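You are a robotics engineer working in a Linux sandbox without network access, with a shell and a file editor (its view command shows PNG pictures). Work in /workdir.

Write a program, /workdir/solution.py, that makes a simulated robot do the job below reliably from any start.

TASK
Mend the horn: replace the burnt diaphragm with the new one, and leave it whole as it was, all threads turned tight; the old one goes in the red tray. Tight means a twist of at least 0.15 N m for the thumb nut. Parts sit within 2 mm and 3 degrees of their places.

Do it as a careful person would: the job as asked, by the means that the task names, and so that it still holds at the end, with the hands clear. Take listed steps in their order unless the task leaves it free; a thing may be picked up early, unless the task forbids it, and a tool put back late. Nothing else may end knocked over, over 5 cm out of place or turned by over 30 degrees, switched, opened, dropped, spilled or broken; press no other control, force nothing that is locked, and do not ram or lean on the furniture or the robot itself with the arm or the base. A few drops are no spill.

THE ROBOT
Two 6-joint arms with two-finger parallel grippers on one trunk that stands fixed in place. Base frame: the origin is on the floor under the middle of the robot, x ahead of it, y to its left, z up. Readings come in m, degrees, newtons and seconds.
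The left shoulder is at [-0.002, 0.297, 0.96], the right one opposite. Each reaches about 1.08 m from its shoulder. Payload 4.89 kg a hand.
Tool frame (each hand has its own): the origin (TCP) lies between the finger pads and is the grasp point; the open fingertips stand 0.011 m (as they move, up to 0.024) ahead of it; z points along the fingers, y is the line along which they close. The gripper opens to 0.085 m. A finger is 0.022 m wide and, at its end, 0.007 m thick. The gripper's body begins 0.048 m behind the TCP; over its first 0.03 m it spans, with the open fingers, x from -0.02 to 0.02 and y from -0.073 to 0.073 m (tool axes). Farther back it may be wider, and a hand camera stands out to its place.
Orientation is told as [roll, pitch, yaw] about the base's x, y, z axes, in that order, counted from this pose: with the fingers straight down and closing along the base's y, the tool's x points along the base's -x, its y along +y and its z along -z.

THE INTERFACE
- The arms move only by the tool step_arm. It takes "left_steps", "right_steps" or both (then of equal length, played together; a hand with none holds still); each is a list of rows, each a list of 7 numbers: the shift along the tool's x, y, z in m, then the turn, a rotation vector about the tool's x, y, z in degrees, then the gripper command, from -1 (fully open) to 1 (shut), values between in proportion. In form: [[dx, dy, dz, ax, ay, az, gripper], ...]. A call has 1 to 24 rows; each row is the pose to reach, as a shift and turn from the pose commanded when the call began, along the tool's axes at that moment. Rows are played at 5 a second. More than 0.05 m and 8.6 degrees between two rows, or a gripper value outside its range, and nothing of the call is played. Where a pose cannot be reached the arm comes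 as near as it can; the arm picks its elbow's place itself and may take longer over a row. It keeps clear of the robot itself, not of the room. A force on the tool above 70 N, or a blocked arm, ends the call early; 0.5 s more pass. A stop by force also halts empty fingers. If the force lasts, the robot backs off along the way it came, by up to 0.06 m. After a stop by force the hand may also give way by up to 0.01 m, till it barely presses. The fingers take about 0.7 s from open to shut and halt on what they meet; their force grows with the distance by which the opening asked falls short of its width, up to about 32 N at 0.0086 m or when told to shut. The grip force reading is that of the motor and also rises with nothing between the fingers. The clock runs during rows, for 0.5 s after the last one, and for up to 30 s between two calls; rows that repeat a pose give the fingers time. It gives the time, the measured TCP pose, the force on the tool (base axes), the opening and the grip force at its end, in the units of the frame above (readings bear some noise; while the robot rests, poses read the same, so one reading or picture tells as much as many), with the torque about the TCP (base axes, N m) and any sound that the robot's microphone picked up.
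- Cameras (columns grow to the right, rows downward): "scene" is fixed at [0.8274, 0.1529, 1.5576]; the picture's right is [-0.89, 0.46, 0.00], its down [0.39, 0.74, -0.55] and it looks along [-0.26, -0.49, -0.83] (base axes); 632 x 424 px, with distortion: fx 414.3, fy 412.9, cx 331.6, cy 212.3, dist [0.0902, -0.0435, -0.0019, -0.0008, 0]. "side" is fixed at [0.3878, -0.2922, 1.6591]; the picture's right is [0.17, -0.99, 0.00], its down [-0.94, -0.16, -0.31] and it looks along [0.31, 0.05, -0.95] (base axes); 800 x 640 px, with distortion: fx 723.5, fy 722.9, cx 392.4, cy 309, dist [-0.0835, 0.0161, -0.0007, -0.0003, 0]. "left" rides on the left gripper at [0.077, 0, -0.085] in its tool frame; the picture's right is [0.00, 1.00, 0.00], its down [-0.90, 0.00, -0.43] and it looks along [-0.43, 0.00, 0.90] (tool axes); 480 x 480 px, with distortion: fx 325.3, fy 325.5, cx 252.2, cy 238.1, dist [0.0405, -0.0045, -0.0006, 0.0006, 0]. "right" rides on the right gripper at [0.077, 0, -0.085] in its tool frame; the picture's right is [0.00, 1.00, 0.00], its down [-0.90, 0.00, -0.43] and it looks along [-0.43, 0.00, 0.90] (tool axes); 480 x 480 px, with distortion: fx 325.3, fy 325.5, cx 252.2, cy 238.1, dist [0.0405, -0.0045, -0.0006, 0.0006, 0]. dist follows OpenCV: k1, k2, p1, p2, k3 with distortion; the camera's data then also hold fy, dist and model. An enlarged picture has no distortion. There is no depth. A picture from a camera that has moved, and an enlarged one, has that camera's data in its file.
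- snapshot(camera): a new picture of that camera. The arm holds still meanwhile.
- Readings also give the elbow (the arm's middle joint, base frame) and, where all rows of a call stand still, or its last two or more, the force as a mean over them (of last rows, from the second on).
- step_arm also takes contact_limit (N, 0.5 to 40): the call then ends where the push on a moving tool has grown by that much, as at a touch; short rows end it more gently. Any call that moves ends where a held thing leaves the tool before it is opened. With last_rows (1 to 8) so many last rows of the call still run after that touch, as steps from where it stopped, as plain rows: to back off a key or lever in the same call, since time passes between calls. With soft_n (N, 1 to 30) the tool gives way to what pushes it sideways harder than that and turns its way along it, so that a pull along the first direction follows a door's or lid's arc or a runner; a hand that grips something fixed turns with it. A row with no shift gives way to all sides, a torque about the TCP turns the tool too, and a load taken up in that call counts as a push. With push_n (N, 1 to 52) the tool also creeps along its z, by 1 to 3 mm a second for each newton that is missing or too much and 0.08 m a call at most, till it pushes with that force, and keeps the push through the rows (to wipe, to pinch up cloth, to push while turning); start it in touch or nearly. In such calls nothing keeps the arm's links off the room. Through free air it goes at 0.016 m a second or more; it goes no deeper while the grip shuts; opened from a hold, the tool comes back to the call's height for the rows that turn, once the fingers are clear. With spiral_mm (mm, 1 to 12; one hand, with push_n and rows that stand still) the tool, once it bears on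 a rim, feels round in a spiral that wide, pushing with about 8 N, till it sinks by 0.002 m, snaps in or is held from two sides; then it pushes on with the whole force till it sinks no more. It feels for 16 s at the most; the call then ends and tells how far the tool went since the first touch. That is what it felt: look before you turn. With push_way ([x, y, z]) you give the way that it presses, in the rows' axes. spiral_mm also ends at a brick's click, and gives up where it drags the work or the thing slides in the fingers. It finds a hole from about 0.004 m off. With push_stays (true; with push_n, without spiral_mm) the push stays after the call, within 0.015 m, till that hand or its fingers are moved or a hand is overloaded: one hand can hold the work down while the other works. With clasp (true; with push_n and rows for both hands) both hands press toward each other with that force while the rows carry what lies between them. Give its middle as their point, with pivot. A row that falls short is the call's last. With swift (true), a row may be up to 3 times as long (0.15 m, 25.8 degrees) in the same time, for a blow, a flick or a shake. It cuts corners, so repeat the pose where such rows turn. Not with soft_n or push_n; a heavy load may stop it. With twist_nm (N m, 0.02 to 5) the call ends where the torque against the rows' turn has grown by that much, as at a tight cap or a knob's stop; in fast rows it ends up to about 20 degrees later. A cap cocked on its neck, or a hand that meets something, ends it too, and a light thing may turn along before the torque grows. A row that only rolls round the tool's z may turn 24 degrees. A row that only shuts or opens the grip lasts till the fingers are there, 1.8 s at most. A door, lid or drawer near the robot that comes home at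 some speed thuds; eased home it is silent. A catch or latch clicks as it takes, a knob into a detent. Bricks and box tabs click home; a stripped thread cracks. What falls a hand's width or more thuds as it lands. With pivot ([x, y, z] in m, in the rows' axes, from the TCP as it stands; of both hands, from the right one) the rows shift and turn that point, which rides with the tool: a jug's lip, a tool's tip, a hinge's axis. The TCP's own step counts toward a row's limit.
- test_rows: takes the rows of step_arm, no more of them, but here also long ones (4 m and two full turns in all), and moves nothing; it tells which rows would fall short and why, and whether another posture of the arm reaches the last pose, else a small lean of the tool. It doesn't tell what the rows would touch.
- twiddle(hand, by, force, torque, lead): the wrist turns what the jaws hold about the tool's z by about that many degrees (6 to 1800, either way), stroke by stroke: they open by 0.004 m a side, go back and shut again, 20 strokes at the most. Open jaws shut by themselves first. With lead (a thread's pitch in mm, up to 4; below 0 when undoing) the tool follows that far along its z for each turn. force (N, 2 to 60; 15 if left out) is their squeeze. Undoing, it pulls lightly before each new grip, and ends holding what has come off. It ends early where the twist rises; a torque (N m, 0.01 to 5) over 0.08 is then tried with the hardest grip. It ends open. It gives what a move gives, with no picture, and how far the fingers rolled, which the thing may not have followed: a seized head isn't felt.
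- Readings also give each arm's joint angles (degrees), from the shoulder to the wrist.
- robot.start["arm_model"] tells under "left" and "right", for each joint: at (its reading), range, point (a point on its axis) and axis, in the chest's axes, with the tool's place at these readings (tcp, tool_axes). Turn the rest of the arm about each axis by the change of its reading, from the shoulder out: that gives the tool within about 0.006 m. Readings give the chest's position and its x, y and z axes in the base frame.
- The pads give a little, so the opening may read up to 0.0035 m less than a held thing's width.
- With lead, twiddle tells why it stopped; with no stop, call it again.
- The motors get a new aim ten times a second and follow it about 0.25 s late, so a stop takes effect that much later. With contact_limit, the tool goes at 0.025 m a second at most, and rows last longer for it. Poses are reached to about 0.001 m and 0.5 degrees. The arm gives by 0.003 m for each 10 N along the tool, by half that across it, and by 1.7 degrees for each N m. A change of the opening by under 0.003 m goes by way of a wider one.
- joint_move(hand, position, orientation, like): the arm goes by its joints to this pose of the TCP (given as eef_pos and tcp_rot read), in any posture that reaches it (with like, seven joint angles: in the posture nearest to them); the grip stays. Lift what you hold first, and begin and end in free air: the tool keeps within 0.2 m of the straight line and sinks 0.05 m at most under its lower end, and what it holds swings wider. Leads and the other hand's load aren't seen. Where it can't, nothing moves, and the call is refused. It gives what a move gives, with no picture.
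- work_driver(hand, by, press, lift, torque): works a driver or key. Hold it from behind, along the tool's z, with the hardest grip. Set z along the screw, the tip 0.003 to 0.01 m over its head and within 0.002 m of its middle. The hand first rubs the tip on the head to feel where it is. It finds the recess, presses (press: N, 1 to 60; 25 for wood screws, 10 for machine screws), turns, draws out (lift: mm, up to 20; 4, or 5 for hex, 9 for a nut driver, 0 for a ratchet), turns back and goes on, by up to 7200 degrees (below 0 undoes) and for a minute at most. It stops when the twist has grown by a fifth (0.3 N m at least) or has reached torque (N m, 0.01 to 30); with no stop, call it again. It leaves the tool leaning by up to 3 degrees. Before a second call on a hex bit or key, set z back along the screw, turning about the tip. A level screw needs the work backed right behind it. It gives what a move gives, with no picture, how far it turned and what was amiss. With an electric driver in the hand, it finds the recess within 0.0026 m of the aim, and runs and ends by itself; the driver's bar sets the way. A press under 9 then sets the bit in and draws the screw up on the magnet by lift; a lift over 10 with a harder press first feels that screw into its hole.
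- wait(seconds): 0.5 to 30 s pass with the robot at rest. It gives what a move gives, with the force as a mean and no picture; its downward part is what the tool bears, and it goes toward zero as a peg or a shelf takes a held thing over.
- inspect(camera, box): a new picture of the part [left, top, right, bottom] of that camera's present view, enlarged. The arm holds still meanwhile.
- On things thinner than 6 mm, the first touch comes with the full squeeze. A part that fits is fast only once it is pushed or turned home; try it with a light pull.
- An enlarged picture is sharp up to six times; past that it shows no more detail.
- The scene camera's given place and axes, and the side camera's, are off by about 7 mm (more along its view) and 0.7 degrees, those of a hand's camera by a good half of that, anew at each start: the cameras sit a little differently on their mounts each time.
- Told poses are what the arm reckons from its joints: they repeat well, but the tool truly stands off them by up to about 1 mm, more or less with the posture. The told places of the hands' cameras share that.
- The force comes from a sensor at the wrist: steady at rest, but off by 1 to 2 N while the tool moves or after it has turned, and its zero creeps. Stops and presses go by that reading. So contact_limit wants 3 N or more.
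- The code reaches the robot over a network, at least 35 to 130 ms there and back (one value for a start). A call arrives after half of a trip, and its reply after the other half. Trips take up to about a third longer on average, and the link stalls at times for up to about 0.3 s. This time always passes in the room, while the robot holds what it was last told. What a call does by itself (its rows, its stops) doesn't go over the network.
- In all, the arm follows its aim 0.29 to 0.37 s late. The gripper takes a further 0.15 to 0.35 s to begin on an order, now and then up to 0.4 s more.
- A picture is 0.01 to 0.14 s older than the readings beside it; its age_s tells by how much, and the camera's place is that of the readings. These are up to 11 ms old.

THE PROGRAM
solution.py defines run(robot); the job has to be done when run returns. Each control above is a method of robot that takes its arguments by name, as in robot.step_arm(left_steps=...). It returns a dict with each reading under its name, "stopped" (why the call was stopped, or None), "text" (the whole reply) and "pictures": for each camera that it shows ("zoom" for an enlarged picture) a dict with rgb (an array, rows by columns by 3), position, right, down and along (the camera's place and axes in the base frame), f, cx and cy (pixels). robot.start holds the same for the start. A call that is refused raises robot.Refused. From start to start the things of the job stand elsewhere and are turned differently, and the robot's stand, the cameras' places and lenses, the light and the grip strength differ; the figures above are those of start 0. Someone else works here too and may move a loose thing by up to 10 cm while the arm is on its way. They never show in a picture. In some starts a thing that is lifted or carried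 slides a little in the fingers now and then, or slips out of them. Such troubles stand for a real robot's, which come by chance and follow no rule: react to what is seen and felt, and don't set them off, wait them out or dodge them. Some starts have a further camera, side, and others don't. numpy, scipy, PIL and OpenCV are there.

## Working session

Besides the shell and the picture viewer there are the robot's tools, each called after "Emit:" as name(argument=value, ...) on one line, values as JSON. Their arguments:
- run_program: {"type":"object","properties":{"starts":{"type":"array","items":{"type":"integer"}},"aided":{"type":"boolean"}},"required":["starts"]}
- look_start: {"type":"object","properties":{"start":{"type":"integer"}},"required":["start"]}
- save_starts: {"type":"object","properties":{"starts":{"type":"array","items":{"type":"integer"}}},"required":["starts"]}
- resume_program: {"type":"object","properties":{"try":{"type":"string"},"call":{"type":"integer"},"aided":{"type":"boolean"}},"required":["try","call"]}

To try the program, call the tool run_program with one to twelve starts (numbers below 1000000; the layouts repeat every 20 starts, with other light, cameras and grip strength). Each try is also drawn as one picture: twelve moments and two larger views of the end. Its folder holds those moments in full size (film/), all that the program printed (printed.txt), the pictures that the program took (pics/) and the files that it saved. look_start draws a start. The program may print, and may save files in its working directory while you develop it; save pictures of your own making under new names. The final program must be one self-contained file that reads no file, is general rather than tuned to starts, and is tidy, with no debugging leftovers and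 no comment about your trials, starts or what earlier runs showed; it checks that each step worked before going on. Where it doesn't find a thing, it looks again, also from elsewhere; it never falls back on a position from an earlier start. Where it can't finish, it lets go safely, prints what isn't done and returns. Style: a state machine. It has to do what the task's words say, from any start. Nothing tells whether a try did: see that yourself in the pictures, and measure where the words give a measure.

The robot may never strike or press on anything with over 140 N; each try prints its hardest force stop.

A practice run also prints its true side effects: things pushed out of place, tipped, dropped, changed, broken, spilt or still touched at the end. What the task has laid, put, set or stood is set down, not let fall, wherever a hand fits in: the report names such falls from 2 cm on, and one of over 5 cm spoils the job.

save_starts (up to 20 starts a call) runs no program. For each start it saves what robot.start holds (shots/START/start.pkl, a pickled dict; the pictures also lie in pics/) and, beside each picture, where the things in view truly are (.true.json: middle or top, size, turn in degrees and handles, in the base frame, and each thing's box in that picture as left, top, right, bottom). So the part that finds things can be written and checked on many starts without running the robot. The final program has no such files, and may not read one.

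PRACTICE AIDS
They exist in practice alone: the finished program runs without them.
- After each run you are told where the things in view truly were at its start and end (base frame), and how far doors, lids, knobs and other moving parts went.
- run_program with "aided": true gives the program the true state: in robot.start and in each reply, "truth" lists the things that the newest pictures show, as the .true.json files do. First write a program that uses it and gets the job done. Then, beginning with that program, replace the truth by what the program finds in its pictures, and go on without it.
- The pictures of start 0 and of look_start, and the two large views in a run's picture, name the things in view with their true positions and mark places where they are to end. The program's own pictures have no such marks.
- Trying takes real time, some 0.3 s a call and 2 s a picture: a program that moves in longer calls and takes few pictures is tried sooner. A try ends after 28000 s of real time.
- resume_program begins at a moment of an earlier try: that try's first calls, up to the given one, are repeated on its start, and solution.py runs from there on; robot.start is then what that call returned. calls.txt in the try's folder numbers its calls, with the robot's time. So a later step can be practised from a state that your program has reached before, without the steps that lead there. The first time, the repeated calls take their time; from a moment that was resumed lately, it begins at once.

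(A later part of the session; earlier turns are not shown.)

```bash
cd /workdir; sed -n 330,660p dev/part_job.py; cat dev/part_dev.py; cat dev/vt.py dev/crop.py dev/mont.py
```

```text
                    self.horn = Pose(self.on_bench(pair.mean(0)), turn_z(bearing(pair[0] - pair[1])))
                    self.choose_arm(point)
                    return
        raise Setback("the horn was not found")

    def choose_arm(self, point):
        """The nearer arm is to work; the other one is drawn back."""
        arm, idle = sorted(self.arms, key=lambda candidate: candidate.distance(point))
        if arm is not self.arm:
            self.arm = arm
            rest = Pose([idle.base[0] + 0.34, idle.base[1], self.bench + 0.43], FINGERS_DOWN)
            idle.travel(rest, rest.p[2])
            arm.move(arm.aim.raised(max(0.0, self.bench + self.SURVEY_HEIGHT - arm.aim.p[2])))

    def calibrate_camera(self):
        top = self.horn.p + COVER_TOP * MM * UP
        easy = self.arm.easy_yaw(top)
        views = []
        for roll, lean, distance in ((0, 18, 0.12), (-80, 0, 0.1), (-20, -12, 0.1), (40, 0, 0.16), (100, 0, 0.1)):
            self.travel(self.arm.pose_at(top, easy + roll, (0, 0, distance), lean), Arm.FULL_OPENING)
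            views.append(self.close_up(HORN_WHOLE, self.horn, 14))
        mount, pose, share = calibrate(views, self.horn)
        note("   mount", mount.round(2), pose, share, view=views[0], draw=[(HORN_WHOLE, pose)])  # DEV
        if share < self.ENOUGH_EDGES:
            raise Setback("the hand camera could not be calibrated on the horn")
        self.arm.mount, self.horn, self.bench = mount, pose, pose.p[2]

    def survey_bench(self):
        """Maps the bare bench and notes where the new diaphragm and the tray seem to be."""
        self.map = BenchMap(self.horn.p)
        views = [self.overlook(place, self.SURVEY_HEIGHT + 0.04) for place in self.outlooks()]
        for point, _ in best_hints(views, NEW_PATCHES, self.horn.p, 0.45, 0.5)[:1]:
            self.new.pose = Pose(point)
        for point, _ in best_hints(views, TRAY_PATCHES, self.horn.p, 0.45, 0.5)[:1]:
            self.tray = point
        note("   survey", self.new.pose, self.tray, best_hints(views, NEW_PATCHES, self.horn.p, 0.45, 0.4))  # DEV

    def grip_mounted_nut(self, nut, roll):
        """Shuts the fingers on a nut that sits on its stud, the wrist at this roll; gives the nut's height over its seat."""
        def yaw():
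            return self.arm.easy_yaw(self.seat_of(nut).p) + roll

        self.travel(self.hover_pose(nut, self.seat_of(nut), yaw(), 0.035), nut.opening)
        pose = self.measure_nut(nut)
        if pose is None:
            self.look_at_horn(lambda: self.hover_pose(nut, self.seat_of(nut), yaw(), 0.06), nut.opening)
            self.travel(self.hover_pose(nut, self.seat_of(nut), yaw(), 0.035))
            pose = self.measure_nut(nut)
        if pose is None:
            raise Setback(f"the {nut.name} is not on its stud")
        self.close_on(nut, pose, yaw())
        return pose.p[2] - self.seat_of(nut).p[2]

    def measure_nut(self, nut):
        """The pose of a nut on its stud, at whatever height it has been turned to."""
        seat = self.seat_of(nut)
        view = self.close_up(NUT, seat.raised(0.003))
        pose = scan(view, NUT, seat.raised(0.003), {0: (3, 0.5), 1: (3, 0.5), 2: (4, 1)})
        pose, share = fit([view], NUT, pose, [1, 1, 2, 0, 0, 0])
        note("   nut on stud", pose, share, "off seat", np.round((pose.p - seat.p) / MM, 2), view=view, draw=[(NUT, pose)])  # DEV
        return pose if share > self.ENOUGH_EDGES and gap(pose.p, seat.p) < 0.004 else None

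    def stroke(self, nut, direction, **limits):
        """Turns the gripped nut as far as the wrist goes (+1 undoes); tells whether the twist stopped it."""
        angle = direction * Arm.ROLL_RANGE - self.arm.roll
        stopped = self.arm.play(self.arm.revolution(angle, angle / 360 * THREAD_PITCH * MM), **limits)
        note("   stroke", self.arm.pose, self.arm.reading("ft_force"), self.arm.reading("ft_torque"), self.arm.opening, stopped)  # DEV
        return stopped

    def grip_anew(self, nut, roll):
        """Opens the fingers, rolls the wrist back and shuts them again."""
        back = self.arm.revolution(roll - self.arm.roll, 0.0)
        poses = [self.arm.aim, *back, back[-1], back[-1]]
        self.arm.send(poses, [nut.width + 0.01] * (len(poses) - 2) + [0.0, 0.0])
        if abs(self.arm.opening - nut.width) > 0.003:
            self.let_go(nut)
            raise Setback(f"the {nut.name} is no longer between the fingers")

    def undo_nut(self, nut):
        height = self.grip_mounted_nut(nut, -Arm.ROLL_RANGE)
        nut.in_hand = self.arm.pose.inverse() @ nut.pose
        needed = int(np.ceil((THREAD_LENGTH - height / MM) / THREAD_PITCH * 180 / Arm.ROLL_RANGE))
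        for count in range(1, max(needed, 1) + 3):
            self.stroke(nut, +1)
            nut.pose = self.arm.pose @ nut.in_hand
            if count >= needed and self.lift(nut, 0.014):
                return
            self.grip_anew(nut, -Arm.ROLL_RANGE)
        self.let_go(nut)
        raise Setback(f"the {nut.name} does not come off")

    def take_out(self, part):
        """Lifts the cover or the burnt diaphragm off the horn."""
        self.look_at_horn(lambda: self.hover_pose(part, self.seat_of(part), self.across_studs(self.horn), 0.06), part.opening)
        self.close_on(part, self.seat_of(part), self.across_studs(self.horn))
        if not self.lift(part, 0.024):
            self.let_go(part)
            raise Setback(f"the {part.name} does not come free")

    def fetch(self, part):
        pose, yaw = self.find(part)
        self.close_on(part, pose, yaw)
        if not self.lift(part, 0.01):
            self.let_go(part)
            raise Setback(f"the {part.name} does not come free")
        if self.arm.pose.R[2, 2] > -np.cos(np.radians(5)):
            self.set_aside(part)
            self.fetch(part)

    def set_aside(self, part):
        """Stands the held part on a bare place of the bench."""
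        outlooks = itertools.cycle(self.outlooks())
        for _ in range(6):
            spot = self.free_spot(part)
            if spot is None:
                self.overlook(next(outlooks), self.SURVEY_HEIGHT)
                continue
            yaw = self.arm.easy_yaw(spot)
            self.travel(self.arm.pose_at(spot, yaw, (0.05 if part is self.cover else 0.02, 0, self.CARRY_HEIGHT + 0.02)))
            self.check_hold()
            self.snapshot()
            if self.map.room_at(spot) > part.room - 0.012:
                break
        else:
            raise Setback(f"there is no room for the {part.name}")
        self.travel(self.holding_at(spot, yaw).raised(0.03))
        self.measure_hold()
        if self.touch_down(self.holding_at(spot, yaw), 0.006) > 0.004:
            self.map.occupy(spot, 0.03)
            raise Setback(f"the {part.name} met something on the bench")
        self.let_go(part)
        self.map.occupy(spot, np.abs(part.shape.points[:, :2]).max())
        part.pose = self.measure(part, Pose(self.on_bench(part.pose.p), turn_z(part.pose.yaw))) or part.pose

    def find_tray(self):
        def guesses():
            if self.tray is not None:
                yield self.tray
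            yield from self.sightings(TRAY_PATCHES, self.tray)

        for guess in guesses():
            self.travel(self.arm.pose_at(guess, self.arm.easy_yaw(guess), (0.03, 0, self.CARRY_HEIGHT + 0.02)))
            tray = tray_outline(self.snapshot(), guess)
            if tray:
                self.tray = tray.p
                return tray
        raise Setback("the red tray was not found")

    def bin_old(self, part):
        tray = self.find_tray()
        self.measure_hold()
        easy = self.arm.easy_yaw(tray.p)
        yaw = easy if self.arm.distance(tray.p) > 0.86 else easy + wrap(tray.yaw + 90 - easy, 180)
        floor = tray.p + 0.004 * UP
        goal = self.holding_at(floor, yaw)
        if not self.arm.reaches(goal.raised(0.04)):
            goal = self.arm.pose_at(floor + 0.01 * UP, yaw, part.in_hand.p).raised(-0.01)
        lowest = (goal @ part.in_hand).apply(part.shape.points * [1, 1, 0])[:, 2].min()
        goal = goal.raised(floor[2] - lowest)
        self.travel(self.arm.within_reach(goal.raised(0.04)))
        if self.arm.feel(goal.raised(0.008), step=0.004) or self.touch_down(goal, 0.006) > 0.006:
            raise Setback("the burnt diaphragm met the tray's edge")
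        self.let_go(part)
        if self.measure(part, Pose([*part.pose.p[:2], floor[2]])) is None:
            raise Setback("the burnt diaphragm is not seen in the tray")

    def seat_new(self, part):
        def over_recess():
            return self.holding_at(self.seat_of(part).p, self.across_studs(self.horn))

        self.look_at_horn(lambda: over_recess().raised(0.065).shifted(0.02 * heading(self.across_studs(self.horn))))
        self.travel(over_recess().raised(0.03))
        self.measure_hold()
        self.insert(over_recess(), (PLATE_TOP - RECESS_FLOOR) * MM, 0.0006)
        self.let_go(part)
        pose = self.measure(part, self.seat_of(part))
        if pose is None or gap(pose.p, self.horn.p) > 0.003:
            raise Setback("the new diaphragm is not in its recess")
        self.mounted.add(part)

    def seat_cover(self, part):
        def over_studs():
            poses = [self.seat_of(part) @ Pose(np.zeros(3), turn_z(angle)) @ part.in_hand.inverse() for angle in (0, 180)]
            return next(pose for pose in poses if abs(self.arm.roll_at(pose)) < Arm.ROLL_RANGE - 15)

        self.look_at_horn(lambda: self.arm.within_reach(over_studs().raised(0.07).shifted(-0.055 * over_studs().R[:, 0])))
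        self.arm.move(over_studs().raised(0.035))
        self.measure_hold()
        self.insert(over_studs(), (STUD_TOP - PLATE_TOP) * MM, 0.001)
        self.let_go(part)
        self.mounted.add(part)
        if not self.measure_horn(8):
            self.mounted.discard(part)
            raise Setback("the back cover is not on its studs")

    def start_nut(self, nut):
        """Sets the held nut on its stud and gives it its first turn."""
        stud = STUD.moved(STUDS[self.nuts.index(nut)], 0)

        def on_thread(point):
            return self.holding_at(point + THREAD_LENGTH * MM * UP, self.arm.easy_yaw(point) + Arm.ROLL_RANGE)

        view = self.look_at_horn(lambda: on_thread(self.seat_of(nut).p).raised(0.04))
        horn, share = fit([view], stud, self.horn, [0.6, 0.6, 0, 0, 0, 0])
        note("   stud", np.round((horn.p - self.horn.p) / MM, 2), share)  # DEV
        seat = self.seat_of(nut).p + horn.p - self.horn.p
        self.measure_hold()
        self.insert(on_thread(seat), (STUD_TOP - COVER_TOP - THREAD_LENGTH) * MM, 0.0009)
        angle = -Arm.ROLL_RANGE - self.arm.roll
        self.arm.play(self.arm.revolution(angle, 0.0, (self.arm.aim @ nut.in_hand).p), push_n=4, twist_nm=0.12)
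        self.let_go(nut)
        self.mounted.add(nut)

    def tighten_nut(self, nut):
        height = self.grip_mounted_nut(nut, Arm.ROLL_RANGE)
        needed = int(np.ceil(max(height, 0) / MM / THREAD_PITCH * 180 / Arm.ROLL_RANGE))
        for _ in range(needed + 3):
            if self.stroke(nut, -1, twist_nm=0.12):
                break
            self.grip_anew(nut, Arm.ROLL_RANGE)
        else:
            self.let_go(nut)
            raise Setback(f"the {nut.name} turns without getting tight")
        twist = self.wring(nut)
        self.let_go(nut)
        pose = self.measure_nut(nut)
        if twist < self.TIGHT:
            raise Setback(f"the {nut.name} took only {twist:.2f} N m")
        if pose is None or pose.p[2] - self.seat_of(nut).p[2] > 0.002:
            raise Setback(f"the {nut.name} has not come down on the cover")

    def wring(self, nut):
        """Turns a seated nut on in small steps; gives the twist that two readings have reached."""
        self.arm.grip(nut.width + 0.01)
        self.arm.play([self.arm.aim] + self.arm.revolution(30.0 - self.arm.roll, 0.0))
        zero = self.arm.reading("ft_torque")[2]
        self.arm.grip(0.0)
        twists = [0.0, 0.0]
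        while len(twists) < 22 and twists[-2] < self.AIMED_TWIST:
            self.arm.play(self.arm.revolution(-4.0, 0.0) * 3)
            twists = sorted(twists + [self.arm.reading("ft_torque")[2] - zero])
        note("   twists", zero, np.round(twists[2:], 2))  # DEV
        return twists[-2]

    def inspect_horn(self):
        self.look_at_horn(lambda: self.arm.pose_at(self.horn.p, self.arm.easy_yaw(self.horn.p), (0, 0, 0.19)), Arm.FULL_OPENING)

    def withdraw(self):
        """Puts down what is still held and takes the hand up out of the way."""
        if self.arm is None:
            return
        if self.held:
            self.set_aside(self.held)
        self.arm.move(self.arm.within_reach(self.arm.aim.raised(max(0.0, self.bench + 0.28 - self.arm.aim.p[2]))))

    def drop_track(self):
        """After a setback: notes if the held part has left the fingers."""
        if self.held and abs(self.arm.opening - self.held.width) > 0.004:
            self.held.pose, self.held = self.arm.pose @ self.held.in_hand, None
            note("   LOST at", self.arm.pose)  # DEV
            self.arm.grip(0.06)


State = namedtuple("State", "goal action part needs_held")


def plan(job):
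    """The states in their order. One that needs its part in the hand goes by way of fetching it if it isn't."""
    first, second = job.nuts
    return [
        State("find the horn", job.find_horn, None, False),
        State("calibrate the hand camera", job.calibrate_camera, None, False),
        State("survey the bench", job.survey_bench, None, False),
        State("undo the first nut", job.undo_nut, first, False),
        State("set the first nut aside", job.set_aside, first, True),
        State("undo the second nut", job.undo_nut, second, False),
        State("set the second nut aside", job.set_aside, second, True),
        State("lift the cover", job.take_out, job.cover, False),
        State("set the cover aside", job.set_aside, job.cover, True),
        State("lift the burnt diaphragm", job.take_out, job.old, False),
        State("put the burnt diaphragm in the tray", job.bin_old, job.old, True),
        State("seat the new diaphragm", job.seat_new, job.new, True),
        State("seat the cover", job.seat_cover, job.cover, True),
        State("start the first nut", job.start_nut, first, True),
        State("tighten the first nut", job.tighten_nut, first, False),
        State("start the second nut", job.start_nut, second, True),
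        State("tighten the second nut", job.tighten_nut, second, False),
        State("look the horn over", job.inspect_horn, None, False),
    ]


def run(robot):
    job = Job(robot)
    states = plan(job)
    index, setbacks = 0, 0
    job, states, index = dev_resume(robot, job, states)  # DEV
    while index < len(states) and setbacks < 3:
        state = states[index]
        dev_mark(job, index, state)  # DEV
        try:
            if state.needs_held and job.held is not state.part:
                job.fetch(state.part)
            state.action(*[state.part] if state.part else [])
            index, setbacks = index + 1, 0
        except (Setback, robot.Refused) as setback:
            print(f"While trying to {state.goal}: {setback}")
            setbacks += 1
            job.drop_track()
            dev_setback(job)  # DEV
    try:
        job.withdraw()
    except (Setback, robot.Refused) as setback:
        print(f"While withdrawing: {setback}")
    left = [state.goal for state in states[index:]]
    print("Not done: " + "; ".join(left) if left else "The horn is mended.")


import pickle, base64, zlib, io
_D = {"n": 0, "calls": 0}
RESUME = None
_print = print
def log(*a, **k):
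    with open("log.txt", "a") as f: _print(*a, file=f)
def print(*a, **k):
    log(*a); _print(" ".join(map(str, a))[:110], flush=True)
def _fmt(a):
    if isinstance(a, Pose):
        R = a.R if a.R[2, 2] > 0 else a.R @ FINGERS_DOWN
        s = swing_to(R[:, 2])
        return "(%.1f %.1f %.1f|%.1f %.1f y%.1f)" % (*(a.p / MM), s[0], s[1], Pose(a.p, R).yaw)
    return "%.2f" % a if isinstance(a, float) else str(a)
def note(*a, view=None, draw=()):
    tag = ""
    if view is not None:
        _D["n"] += 1; tag = "#%d" % _D["n"]
        im = view.rgb[..., ::-1].astype(np.uint8).copy()
        for shape, pose in draw:
            w = visible_points(view, shape, pose)
            for u in view.project(pose.apply(shape.points[w])): cv2.circle(im, (int(round(u[0])), int(round(u[1]))), 1, (0, 0, 255), -1)
        cv2.imwrite("ov_%03d.jpg" % _D["n"], im)
        with open("view_%03d.pkl" % _D["n"], "wb") as f:
            pickle.dump(dict(jpg=cv2.imencode(".png", view.rgb.round().astype(np.uint8))[1], cam=(view.camera.p, view.camera.R), focal=view.focal, centre=view.centre, dist=view.dist,
                             tool=view.tool and (view.tool.p, view.tool.R), opening=view.opening, what=" ".join(map(_fmt, a)), poses=[(p.p, p.R) for _, p in draw]), f)
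    log(*map(_fmt, a), tag)
def _enc(v):
    if isinstance(v, Pose): return ("P", v.p.tolist(), v.R.tolist())
    if isinstance(v, np.ndarray): return ("A", v.tolist())
    return ("V", v)
def _dec(t): return Pose(t[1], t[2]) if t[0] == "P" else np.array(t[1]) if t[0] == "A" else t[1]
def dev_mark(job, index, state):
    t = job.arm.reply["t"] if job.arm else 0
    log("== %d %s t=%s calls=%d" % (index, state.goal, t, _D["calls"]), flush=True)
    if job.map is None: return
    parts = [*job.nuts, job.cover, job.old, job.new]
    d = dict(index=index, side=job.arm.side, bench=job.bench, horn=_enc(job.horn), tray=_enc(job.tray), centre=job.map.points.mean((0, 1)).tolist(), bare=np.packbits(job.map.bare).tobytes(),
             parts=[{k: _enc(getattr(p, k)) for k in ("pose", "in_hand")} for p in parts], mounted=[p in job.mounted for p in parts], held=[p is job.held for p in parts],
             arms=[{k: _enc(getattr(a, k)) for k in ("aim", "asked_opening", "mount", "base", "camera_in_hand")} for a in job.arms],
             lens=[{k: _enc(v) for k, v in a.lens.items() if k != "rgb"} for a in job.arms], cams=list(job.robot.start["pictures"]), calls=_D["calls"])
    with open("state_%04d.txt" % _D["calls"], "w") as f: f.write(base64.b64encode(zlib.compress(pickle.dumps(d))).decode())
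    cv2.imwrite("map_%02d.png" % index, job.map.bare.astype(np.uint8) * 255)
def dev_setback(job):
    if job.arm:
        log("   REPLY", job.arm.reply["text"].split("\n")[-1][:100], job.arm.opening, "calls", _D["calls"])
class _Counting:
    def __init__(s, robot): s._r = robot; s.start = robot.start; s.Refused = robot.Refused
    def __getattr__(s, name):
        def call(**kw):
            r = getattr(s._r, name)(**kw); _D["calls"] += 1
            for l in r["text"].split("\n"):
                if "sound" in l or "heard" in l or "microphone" in l: log("   SOUND", _D["calls"], l)
            return r
        return call
def dev_resume(robot, job, states):
    if RESUME is None: return job, states, 0
    d = _D["state"]
    job.bench, job.horn, job.tray = d["bench"], _dec(d["horn"]), _dec(d["tray"])
    job.map = BenchMap(np.array(d["centre"])); n = job.map.bare.size
    job.map.bare = np.unpackbits(np.frombuffer(d["bare"], np.uint8))[:n].reshape(job.map.bare.shape) > 0
    parts = [*job.nuts, job.cover, job.old, job.new]
    for p, e in zip(parts, d["parts"]):
        for k, v in e.items(): setattr(p, k, _dec(v))
    job.mounted = {p for p, m in zip(parts, d["mounted"]) if m}; job.held = next((p for p, h in zip(parts, d["held"]) if h), None)
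    for a, e in zip(job.arms, d["arms"]):
        for k, v in e.items(): setattr(a, k, _dec(v))
    job.arm = next(a for a in job.arms if a.side == d["side"]); _D["calls"] = d["calls"]
    if "experiment" in globals():
        experiment(job); return job, [], 0
    return job, states, d["index"]
_run = run
def run(robot):
    r = _Counting(robot)
    if RESUME is not None:
        d = _D["state"] = pickle.loads(zlib.decompress(base64.b64decode(RESUME)))
        r.start = dict(robot.start)
        if "right_eef_pos" not in r.start: r.start.update(robot.wait(seconds=0.5)); d["calls"] += 1
        r.start["arm_model"] = {s: {"point": [[0.06, 0.42 * k, 0]]} for s, k in (("left", 1), ("right", -1))}
        r.start["pictures"] = {c: None for c in d["cams"]}
        for s, l in zip(("left", "right"), d["lens"]): r.start["pictures"][s] = dict({k: _dec(v) for k, v in l.items()}, rgb=np.zeros((480, 480, 3), np.uint8))
    _run(r)
import json, glob, pickle, time
for _p in ('head','vision'): exec(open(f'/workdir/dev/part_{_p}.py').read())
def load(f):
    d=json.load(open(f.replace('.png','.json'))); d['rgb']=cv2.imread(f)[...,::-1].copy(); return d
def overlay(view,*pairs):
    im=view.rgb[...,::-1].astype(np.uint8).copy()
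    for shape,pose in pairs:
        w=visible_points(view,shape,pose)
        for u in view.project(pose.apply(shape.points[w])): cv2.circle(im,(int(round(u[0])),int(round(u[1]))),1,(0,0,255),-1)
    return im
import sys,pickle,cv2,numpy as np
sys.path.insert(0,'/workdir/dev')
from vt import *
def loadview(f):
    d=pickle.load(open(f,'rb')); v=View.__new__(View)
    v.rgb=cv2.imdecode(d['jpg'],1).astype(np.float32); v.camera=v.told=Pose(*d['cam']); v.focal=d['focal']; v.centre=d['centre']; v.dist=d['dist']
    v.tool=Pose(*d['tool']) if d['tool'] else None; v.opening=d['opening']; v.blockers=[]; v.what=d['what']; v.poses=[Pose(*p) for p in d['poses']]
    return v
def crop(v,shape,pose,point,half_mm=9,size=300):
    c=v.project(point); h=half_mm*float(v.scale(point)); k=size/(2*h)
    M=np.array([[k,0,-k*(c[0]-h)],[0,k,-k*(c[1]-h)]]); im=cv2.warpAffine(v.rgb[...,::-1].astype(np.uint8),M,(size,size),flags=cv2.INTER_CUBIC)
    for u in v.project(pose.apply(shape.points[visible_points(v,shape,pose)])):
        q=M@[*u,1]; cv2.circle(im,(int(round(q[0])),int(round(q[1]))),1,(0,0,255),-1)
    return im
import sys,cv2,numpy as np,os
def mont(files,out,cols=3,w=480):
    ims=[]
    for f in files:
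        im=cv2.imread(f) if isinstance(f,str) else f
        im=cv2.resize(im,(w,int(w*im.shape[0]/im.shape[1])),interpolation=cv2.INTER_AREA if im.shape[1]>w else cv2.INTER_CUBIC)
        if isinstance(f,str): cv2.putText(im,'/'.join(f.split('/')[-3::2]).replace('start','s')[:-4],(3,14),0,0.45,(0,255,255),1)
        ims.append(im)
    h=max(i.shape[0] for i in ims)
    ims=[cv2.copyMakeBorder(i,0,h-i.shape[0],0,0,0) for i in ims]
    cols=min(cols,len(ims))
    while len(ims)%cols: ims.append(np.zeros_like(ims[0]))
    cv2.imwrite(out,np.vstack([np.hstack(ims[r:r+cols]) for r in range(0,len(ims),cols)]))
if __name__=='__main__':
    mont(sys.argv[4:],sys.argv[1],int(sys.argv[2]),int(sys.argv[3]))
```

View /workdir/start0/pics/000_scene.png

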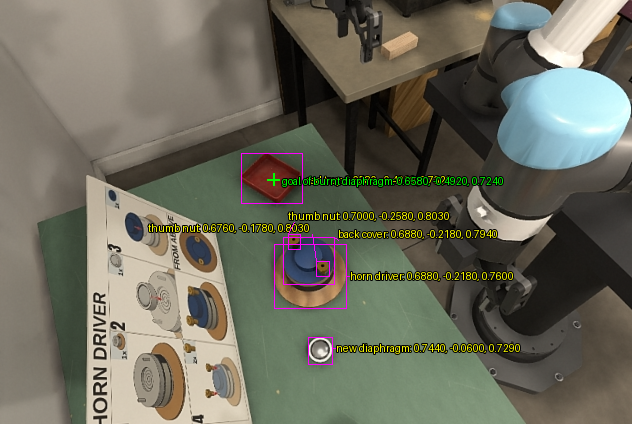

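```bash
cd /workdir; grep -n -A40 "== 13" runs/015_start10/log.txt | cut -c1-220 | head -70; echo; cat runs/015_start13/log.txt | cut -c1-200; ls runs/015_start13 runs/015_start13/pics
```

```text
57:== 13 start the first nut t=340.1 calls=164
58-   measure thumb nut 1 (553.0 -444.0 718.5|0.0 0.0 y49.0) 1.00 #22
59-   horn (593.6 -287.9 718.7|0.0 -0.0 y-94.9) 0.92 0.86 #23
60-   stud [-0.09 -0.09 -0.  ] 0.81 
61-   hold thumb nut 1 expected (-0.5 0.0 43.1|0.1 0.0 y-66.7) tight (-0.1 0.5 43.1|0.1 0.0 y-66.7) 0.96 free (-0.0 0.5 43.0|0.2 0.1 y-66.7) 0.96 #24
62-   touch -0.50 xy off [-0.4  0. ] [0.0, 0.0, -0.5] 
63-== 14 tighten the first nut t=372.0 calls=182
64-   nut on stud (589.7 -329.8 791.4|0.0 -0.0 y-94.9) 0.96 off seat [-0.27 -0.09  5.96] #25
65-   stroke (589.5 -329.6 834.9|0.1 -0.1 y56.3) [-2.6, 0.9, 0.9] [-0.13, -0.36, 0.09] 0.02 True 
66-   twists 0.11 [0.04 0.04 0.04 0.05 0.05 0.06 0.06 0.06 0.07 0.07 0.08 0.08 0.09 0.11
67- 0.11 0.11 0.12 0.12 0.12 0.13] 
68-   nut on stud (589.7 -329.1 791.2|0.0 -0.0 y-94.9) 0.95 off seat [-0.27  0.69  5.76] #26
69-While trying to tighten the first nut: the thumb nut 1 took only 0.12 N m
70-   REPLY chest axes: [[1.0, 0.0, 0.0], [0.0, 1.0, 0.0], [0.0, 0.0, 1.0]] 0.0383 calls 215
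71-== 14 tighten the first nut t=417.6 calls=215
72-   nut on stud (589.6 -329.8 790.9|0.0 -0.0 y-94.9) 0.98 off seat [-0.39 -0.06  5.45] #27
73-   stroke (589.3 -329.9 834.0|-0.1 -0.1 y48.9) [-2.8, 0.8, 1.1] [-0.13, -0.45, 0.05] 0.02 True 
74-   twists 0.11 [0.   0.01 0.03 0.03 0.05 0.05 0.06 0.06 0.07 0.07 0.08 0.08 0.08 0.09
75- 0.09 0.09 0.09 0.1  0.12 0.14] 
76-   nut on stud (589.9 -329.2 790.5|0.0 -0.0 y-94.9) 0.96 off seat [-0.1   0.52  4.99] #28
77-While trying to tighten the first nut: the thumb nut 1 took only 0.12 N m
78-   REPLY chest axes: [[1.0, 0.0, 0.0], [0.0, 1.0, 0.0], [0.0, 0.0, 1.0]] 0.038 calls 249
79-== 14 tighten the first nut t=467.1 calls=249
80-   nut on stud (589.7 -329.8 790.6|0.0 -0.0 y-94.9) 0.95 off seat [-0.24 -0.06  5.14] #29
81-   stroke (589.3 -329.7 834.0|-0.0 0.2 y37.4) [-3.8, 0.2, 1.2] [0.0, -0.5, 0.1] 0.02 True 
82-   twists 0.12 [0.01 0.01 0.02 0.03 0.03 0.05 0.06 0.06 0.06 0.07 0.08 0.09 0.09 0.09
83- 0.09 0.11 0.11 0.11 0.11 0.13] 
84-   nut on stud (589.8 -329.3 790.4|0.0 -0.0 y-94.9) 1.00 off seat [-0.17  0.44  4.93] #30
85-While trying to tighten the first nut: the thumb nut 1 took only 0.11 N m
86-   REPLY chest axes: [[1.0, 0.0, 0.0], [0.0, 1.0, 0.0], [0.0, 0.0, 1.0]] 0.0383 calls 283
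87-Not done: tighten the first nut; start the second nut; tighten the second nut; look the horn over

== 0 find the horn t=0 calls=0
== 1 calibrate the hand camera t=12.8 calls=7
   mount [0. 0. 0. 0. 0. 0.] (767.3 -310.3 720.0|0.0 0.0 y-77.8) 0.00 #1
While trying to calibrate the hand camera: the hand camera could not be calibrated on the horn
   REPLY chest axes: [[1.0, 0.0, 0.0], [0.0, 1.0, 0.0], [0.0, 0.0, 1.0]] 0.0851 calls 17
== 1 calibrate the hand camera t=26.9 calls=17
   mount [0. 0. 0. 0. 0. 0.] (767.3 -310.3 720.0|0.0 0.0 y-77.8) 0.00 #2
While trying to calibrate the hand camera: the hand camera could not be calibrated on the horn
   REPLY chest axes: [[1.0, 0.0, 0.0], [0.0, 1.0, 0.0], [0.0, 0.0, 1.0]] 0.0851 calls 27
== 1 calibrate the hand camera t=43.5 calls=27
   mount [0. 0. 0. 0. 0. 0.] (767.3 -310.3 720.0|0.0 0.0 y-77.8) 0.00 #3
While trying to calibrate the hand camera: the hand camera could not be calibrated on the horn
   REPLY chest axes: [[1.0, 0.0, 0.0], [0.0, 1.0, 0.0], [0.0, 0.0, 1.0]] 0.0851 calls 37
Not done: calibrate the hand camera; survey the bench; undo the first nut; set the first nut aside; undo the second nut; set the second nut aside; lift the cover; set the cover aside; lift the burnt d
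runs/015_start13:
calls.txt
film
film.png
log.txt
ov_001.jpg
ov_002.jpg
ov_003.jpg
pics
printed.txt
solution.py
view_001.pkl
view_002.pkl
view_003.pkl

runs/015_start13/pics:
000_left.json
000_left.png
000_right.json
000_right.png
000_scene.json
000_scene.png
000_side.json
000_side.png
006_right.json
006_right.png
009_right.json
009_right.png
011_zoom.json
011_zoom.png
014_zoom.json
014_zoom.png
016_zoom.json
016_zoom.png
019_zoom.json
019_zoom.png
021_zoom.json
021_zoom.png
024_zoom.json
024_zoom.png
026_zoom.json
026_zoom.png
029_zoom.json
029_zoom.png
031_zoom.json
031_zoom.png
034_zoom.json
034_zoom.png
037_zoom.json
037_zoom.png
039_zoom.json
039_zoom.png
042_zoom.json
042_zoom.png
044_zoom.json
044_zoom.png
047_zoom.json
047_zoom.png
```

```bash
cd /workdir; cat runs/015_start5/log.txt | cut -c1-200
```

```text
== 0 find the horn t=0 calls=0
== 1 calibrate the hand camera t=10.0 calls=5
   mount [-0.32  2.62 -4.19 -0.22  0.19 -0.11] (635.1 -187.8 719.2|-0.0 -0.0 y-77.3) 0.87 #1
== 2 survey the bench t=23.9 calls=15
   survey (857.7 -60.6 719.2|0.0 0.0 y0.0) [ 0.7994911  -0.44343932  0.71922416] [(array([ 0.8576911 , -0.06063932,  0.71922416]), 0.9231202602386475), (array([ 0.9638911 , -0.12723932,  0.71922416]),
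== 3 undo the first nut t=32.7 calls=21
   nut on stud (644.6 -228.5 786.6|-0.0 -0.0 y-77.3) 1.00 off seat [0.27 0.32 0.34] #2
   stroke (644.6 -228.8 830.7|-0.0 -0.1 y164.3) [16.6, -2.8, 0.2] [0.03, 2.69, -0.1] 0.02 False 
   stroke (644.7 -228.8 832.0|-0.1 -0.1 y164.2) [16.0, -1.8, -0.1] [0.02, 2.66, -0.12] 0.02 False 
   stroke (644.6 -228.6 832.6|-0.1 0.0 y164.1) [16.8, -2.1, 0.3] [0.03, 2.75, -0.11] 0.02 False 
   stroke (645.0 -228.9 833.3|-0.1 -0.2 y164.3) [18.4, -3.6, 0.2] [-0.04, 2.7, -0.1] 0.02 False 
   stroke (644.9 -228.9 834.7|0.1 0.1 y164.3) [16.8, -1.8, 0.5] [-0.14, 2.62, -0.1] 0.02 False 
   stroke (644.3 -228.7 835.5|0.0 0.0 y164.2) [16.4, -1.7, 0.4] [-0.04, 2.69, -0.11] 0.02 False 
   stroke (644.4 -228.5 836.3|0.3 -0.2 y164.1) [16.1, -2.1, 0.9] [-0.12, 2.75, -0.07] 0.02 False 
   stroke (644.2 -228.5 837.3|0.2 0.2 y164.0) [16.7, -1.6, 0.1] [-0.07, 2.7, -0.08] 0.02 False 
== 4 set the first nut aside t=116.6 calls=43
   hold thumb nut 1 expected (0.1 0.0 43.4|-0.0 0.1 y-74.4) tight (0.4 -0.2 43.5|-0.0 0.1 y-74.4) 1.00 free (0.2 -0.2 43.9|-0.1 0.2 y-74.4) 1.00 #3
   touch 0.60 xy off [ 0.2 -0.3] [-0.2, -0.1, 0.3] 
   measure thumb nut 1 (595.9 -31.6 719.2|0.0 0.0 y99.3) 1.00 #4
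== 5 undo the second nut t=132.0 calls=54
   nut on stud (626.1 -146.6 786.8|-0.0 -0.0 y-77.3) 0.98 off seat [0.24 0.25 0.54] #5
   stroke (625.8 -146.7 831.0|-0.1 0.0 y172.2) [16.6, -1.9, 0.0] [-0.03, 2.69, -0.1] 0.02 False 
   stroke (625.9 -146.6 831.8|-0.0 -0.2 y172.4) [16.6, -1.0, 0.1] [-0.1, 2.66, -0.11] 0.02 False 
   stroke (625.7 -146.7 832.7|0.2 -0.1 y172.2) [16.5, -1.5, -0.6] [-0.1, 2.66, -0.11] 0.02 False 
   stroke (625.8 -146.8 833.7|0.2 -0.2 y172.4) [16.4, -1.6, -0.1] [-0.04, 2.65, -0.12] 0.02 False 
   stroke (625.6 -146.8 834.6|0.1 -0.0 y172.2) [15.9, -1.4, -0.1] [-0.1, 2.6, -0.1] 0.02 False 
   stroke (625.7 -146.8 835.2|0.1 -0.1 y172.3) [16.5, -1.2, -0.3] [-0.12, 2.64, -0.11] 0.02 False 
   stroke (625.5 -146.6 836.2|0.1 -0.0 y172.5) [16.8, -1.5, -0.2] [-0.12, 2.68, -0.09] 0.02 False 
== 6 set the second nut aside t=203.4 calls=75
   hold thumb nut 2 expected (0.4 0.0 43.4|0.1 0.0 y-66.2) tight (0.1 -0.5 43.5|0.1 0.0 y-66.2) 1.00 free (-0.3 -0.4 44.2|-0.0 0.1 y-66.2) 0.96 #6
   touch 0.70 xy off [-0.2 -0.3] [0.2, 0.3, 1.0] 
   measure thumb nut 2 (691.1 -35.3 719.2|0.0 0.0 y87.7) 1.00 #7
== 7 lift the cover t=219.0 calls=86
   horn (635.3 -187.8 719.3|-0.0 -0.0 y-77.2) 0.96 0.91 #8
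== 8 set the cover aside t=234.4 calls=94
   hold back cover expected (0.0 0.0 26.6|-0.1 0.1 y0.2) tight (-0.2 -0.2 26.3|-0.1 0.1 y0.2) 0.95 free (-0.1 -0.2 26.3|-0.1 0.1 y0.2) 0.95 #9
   touch 0.10 xy off [ 0.3 -0.2] [0.1, -0.1, 0.2] 
   measure back cover (603.2 -371.9 719.2|-0.0 -0.0 y-8.6) 0.97 #10
== 9 lift the burnt diaphragm t=248.4 calls=105
   horn (635.1 -187.9 719.2|-0.0 -0.0 y-77.2) 0.97 0.86 #11
== 10 put the burnt diaphragm in the tray t=262.1 calls=113
   hold burnt diaphragm expected (-0.1 0.0 28.7|0.3 0.1 y-0.3) tight (0.1 -0.1 28.7|0.3 0.1 y-0.3) 0.91 free (-0.1 -0.1 28.9|0.3 -0.0 y-0.3) 0.91 #12
   touch 0.00 xy off [0.1 0.3] [-0.1, 0.0, 1.3] 
   measure burnt diaphragm (797.1 -441.9 723.1|0.0 0.0 y0.0) 1.00 #13
== 11 seat the new diaphragm t=279.6 calls=125
   measure new diaphragm (858.6 -59.3 719.2|0.0 0.0 y0.0) 1.00 #14
   horn (635.0 -188.0 719.2|-0.0 -0.0 y-77.2) 1.00 0.78 #15
   hold new diaphragm expected (0.1 0.0 28.6|-0.2 0.3 y16.0) tight (-0.1 0.3 28.4|-0.2 0.3 y16.0) 0.91 free (-0.2 0.3 28.4|0.0 -0.1 y16.0) 0.92 #16
   touch -0.00 xy off [0.1 0.3] [0.0, -0.2, 0.6] 
   measure new diaphragm (635.1 -187.7 777.2|-0.0 -0.0 y-77.2) 1.00 #17
== 12 seat the cover t=310.0 calls=146
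   measure back cover (603.4 -372.0 719.5|-0.0 -0.0 y-8.6) 0.98 #18
   horn (635.1 -187.9 719.2|-0.0 -0.0 y-77.2) 1.00 1.00 #19
   hold back cover expected (-0.2 0.0 27.0|-0.1 -0.1 y0.0) tight (0.3 0.1 27.1|-0.1 -0.1 y0.1) 0.96 free (0.3 0.1 27.2|-0.1 -0.1 y0.1) 0.96 #20
   touch 0.10 xy off [ 0.5 -0.3] [0.6, -0.3, -0.2] 
   horn (635.2 -188.2 719.4|-0.0 -0.0 y-77.2) 0.98 0.87 #21
== 13 start the first nut t=337.7 calls=164
   measure thumb nut 1 (596.1 -31.8 719.2|0.0 0.0 y99.3) 1.00 #22
   horn (635.5 -187.9 719.1|-0.0 -0.0 y-76.9) 0.97 0.88 #23
   stud [-0.32  0.24  0.  ] 0.83 
   hold thumb nut 1 expected (-0.2 0.0 43.8|0.2 -0.4 y-74.5) tight (0.8 0.0 43.8|0.2 -0.4 y-74.5) 0.98 free (0.8 0.1 43.8|0.1 -0.4 y-74.5) 0.98 #24
   touch -0.40 xy off [ 0.2 -0.2] [-1.4, -1.1, 0.5] 
== 14 tighten the first nut t=371.0 calls=181
   nut on stud (644.6 -228.7 791.5|-0.0 -0.0 y-76.9) 1.00 off seat [-0.47  0.14  5.28] #25
   stroke (644.9 -228.4 834.3|0.1 -0.0 y-151.7) [-16.3, 1.4, -0.7] [0.01, -2.75, 0.08] 0.02 False 
   stroke (644.5 -228.6 833.3|-0.1 -0.0 y-151.6) [-16.1, 1.9, -0.3] [0.01, -2.64, 0.09] 0.02 False 
   stroke (644.9 -228.4 832.4|0.0 -0.1 y-151.5) [-16.4, 1.1, -0.7] [0.08, -2.7, 0.08] 0.02 False 
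   stroke (644.5 -228.6 831.3|0.0 -0.1 y-151.5) [-16.9, 1.7, 0.1] [0.05, -2.76, 0.08] 0.02 False 
   stroke (644.3 -228.9 830.3|0.0 0.0 y-151.8) [-16.8, 1.7, -0.1] [0.09, -2.71, 0.11] 0.02 False 
   stroke (644.3 -228.5 829.7|0.2 -0.0 y-104.0) [-14.8, 1.5, -0.2] [0.04, -2.41, 0.02] 0.02 True 
   twists 0.02 [0.04 0.05 0.06 0.07 0.09 0.1  0.16 0.17 0.22 0.22 0.29 0.31] 
   nut on stud (644.6 -228.9 786.4|-0.0 -0.0 y-76.9) 0.98 off seat [-0.43 -0.06  0.13] #26
== 15 start the second nut t=466.4 calls=217
   measure thumb nut 2 (690.8 -35.3 719.2|0.0 0.0 y87.7) 1.00 #27
   horn (635.7 -188.0 719.0|-0.0 -0.0 y-77.3) 0.87 0.82 #28
   stud [-0.13  0.38  0.  ] 0.72 
   hold thumb nut 2 expected (0.3 0.0 43.2|0.2 -0.2 y-66.5) tight (1.0 -0.3 43.2|0.2 -0.2 y-66.5) 1.00 free (0.9 -0.3 43.2|0.2 -0.3 y-66.5) 1.00 #29
   touch -0.60 xy off [-0.   0.1] [0.0, -0.3, -0.1] 
== 16 tighten the second nut t=499.0 calls=235
   nut on stud (626.1 -146.8 791.5|-0.0 -0.0 y-77.3) 1.00 off seat [-0.38  0.17  5.25] #30
   stroke (626.0 -146.4 834.3|0.0 0.1 y-143.8) [-17.5, 3.9, 2.5] [0.25, -2.43, 0.08] 0.02 False 
   stroke (626.3 -146.3 832.9|0.0 0.1 y-143.9) [-19.0, 3.7, -0.2] [0.1, -2.67, 0.09] 0.02 False 
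   stroke (626.1 -146.6 832.1|0.1 -0.0 y-144.0) [-18.9, 4.4, -0.1] [0.06, -2.63, 0.09] 0.02 False 
   stroke (626.0 -146.6 831.3|0.1 0.1 y-144.2) [-19.1, 3.7, 0.0] [0.09, -2.7, 0.1] 0.02 False 
   stroke (626.0 -146.5 830.3|0.0 0.0 y-144.0) [-18.1, 3.9, -0.1] [0.01, -2.6, 0.1] 0.02 False 
   stroke (625.6 -147.2 829.6|-0.1 -0.1 y-100.6) [-16.3, 1.9, 0.0] [-0.11, -2.49, 0.04] 0.02 True 
   twists 0.03 [0.03 0.03 0.05 0.07 0.08 0.09 0.09 0.16 0.17 0.17 0.18 0.19 0.2  0.2
 0.21 0.22 0.27 0.29] 
   nut on stud (626.1 -146.8 786.0|-0.0 -0.0 y-77.3) 1.00 off seat [-0.39  0.17 -0.22] #31
== 17 look the horn over t=602.2 calls=277
   horn (635.3 -187.8 719.2|-0.0 -0.0 y-77.3) 0.81 0.93 #32
The horn is mended.
```

```bash
cd /workdir; for s in 014_start1 014_start2 014_start3 014_start4 014_start9 014_start14; do echo $s $(grep stroke runs/$s/printed.txt | sed -n '2p;16p' | sed 's/.*) //' | tr '\n' ' ') $(grep stroke runs/$s/printed.txt | tail -3 | head -1| sed 's/.*) //'); done; for s in 5 6 7 8 10 11 12 15 16; do echo $s $(grep stroke runs/015_start$s/log.txt | sed -n '2p' | sed 's/.*) //')  $(grep stroke runs/015_start$s/log.txt | tail -3 | head -1| sed 's/.*) //'); done; python3 dev/mont.py pics/m.png 3 400 runs/015_start13/pics/{009_right,011_zoom,014_zoom,016_zoom,019_zoom,021_zoom}.png
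```

```text
014_start1 [3.9, -1.8, 4.2] [0.13, 0.65, 0.17] 0.02 False [4.2, -1.7, 3.6] [0.07, 0.63, -0.11] 0.02 False [-4.1, 1.8, -4.1] [-0.12, -0.67, -0.14] 0.02 False
014_start2 [0.9, 7.3, 8.2] [-1.09, 0.32, -0.01] 0.02 False [0.9, 7.6, 8.6] [-1.13, 0.3, -0.01] 0.02 False [1.7, 4.5, 8.5] [-1.16, 0.38, -0.03] 0.02 False
014_start3 [0.0, -8.6, 7.1] [1.26, -0.09, 0.08] 0.02 False [-0.1, 9.3, -7.6] [-1.23, 0.06, -0.1] 0.02 False [1.7, 10.8, -6.8] [-1.13, 0.2, -0.1] 0.02 False
014_start4 [3.9, -10.5, 1.8] [1.2, 0.5, -0.25] 0.02 False [2.5, -7.7, 1.4] [1.22, 0.39, -0.27] 0.02 False
014_start9 [13.6, -3.9, 5.7] [0.59, 1.98, 0.09] 0.02 False [13.6, -3.6, 6.3] [0.48, 1.98, 0.13] 0.02 False [-13.1, 3.8, -6.7] [-0.54, -1.96, -0.11] 0.02 False
014_start14 [-12.9, -14.8, -6.8] [1.93, -2.0, 0.07] 0.02 False [12.9, 12.2, 7.4] [-1.92, 2.0, -0.06] 0.02 False [13.1, 11.0, 9.9] [-1.82, 1.94, -0.05] 0.02 False
5 [16.0, -1.8, -0.1] [0.02, 2.66, -0.12] 0.02 False [-19.1, 3.7, 0.0] [0.09, -2.7, 0.1] 0.02 False
6 [-4.4, -10.7, -2.9] [1.47, -0.28, -0.33] 0.02 False [-3.6, -10.3, -3.7] [1.53, -0.25, -0.34] 0.02 False
7 [-9.7, -1.3, -4.9] [0.33, -0.65, 0.31] 0.02 False [5.9, 3.5, 5.3] [-0.35, 0.8, -0.29] 0.02 False
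8 [1.7, 3.9, -5.2] [-1.03, 0.1, -0.49] 0.02 False [3.4, 2.0, -5.0] [-1.06, 0.08, -0.5] 0.02 False
10 [7.7, 1.6, -4.2] [0.17, 1.56, -0.37] 0.02 False [-2.6, 0.9, 0.9] [-0.13, -0.36, 0.09] 0.02 True
11 [-10.5, -15.8, -2.2] [1.86, -1.06, 0.19] 0.02 False [8.1, 13.1, 2.3] [-1.92, 0.92, -0.18] 0.02 False
12 [-2.2, 0.2, 3.3] [-0.57, -0.2, 0.2] 0.02 False [3.2, -0.9, -4.0] [0.55, 0.11, -0.21] 0.02 False
15 [4.5, -22.2, 16.0] [2.55, 0.5, 0.15] 0.02 False [-4.7, 20.5, -15.1] [-2.7, -0.45, -0.14] 0.02 False
16 [0.7, 13.1, 7.3] [-1.7, 0.26, -0.14] 0.02 False [-1.1, -11.5, -6.0] [1.49, -0.21, 0.1] 0.02 True
```

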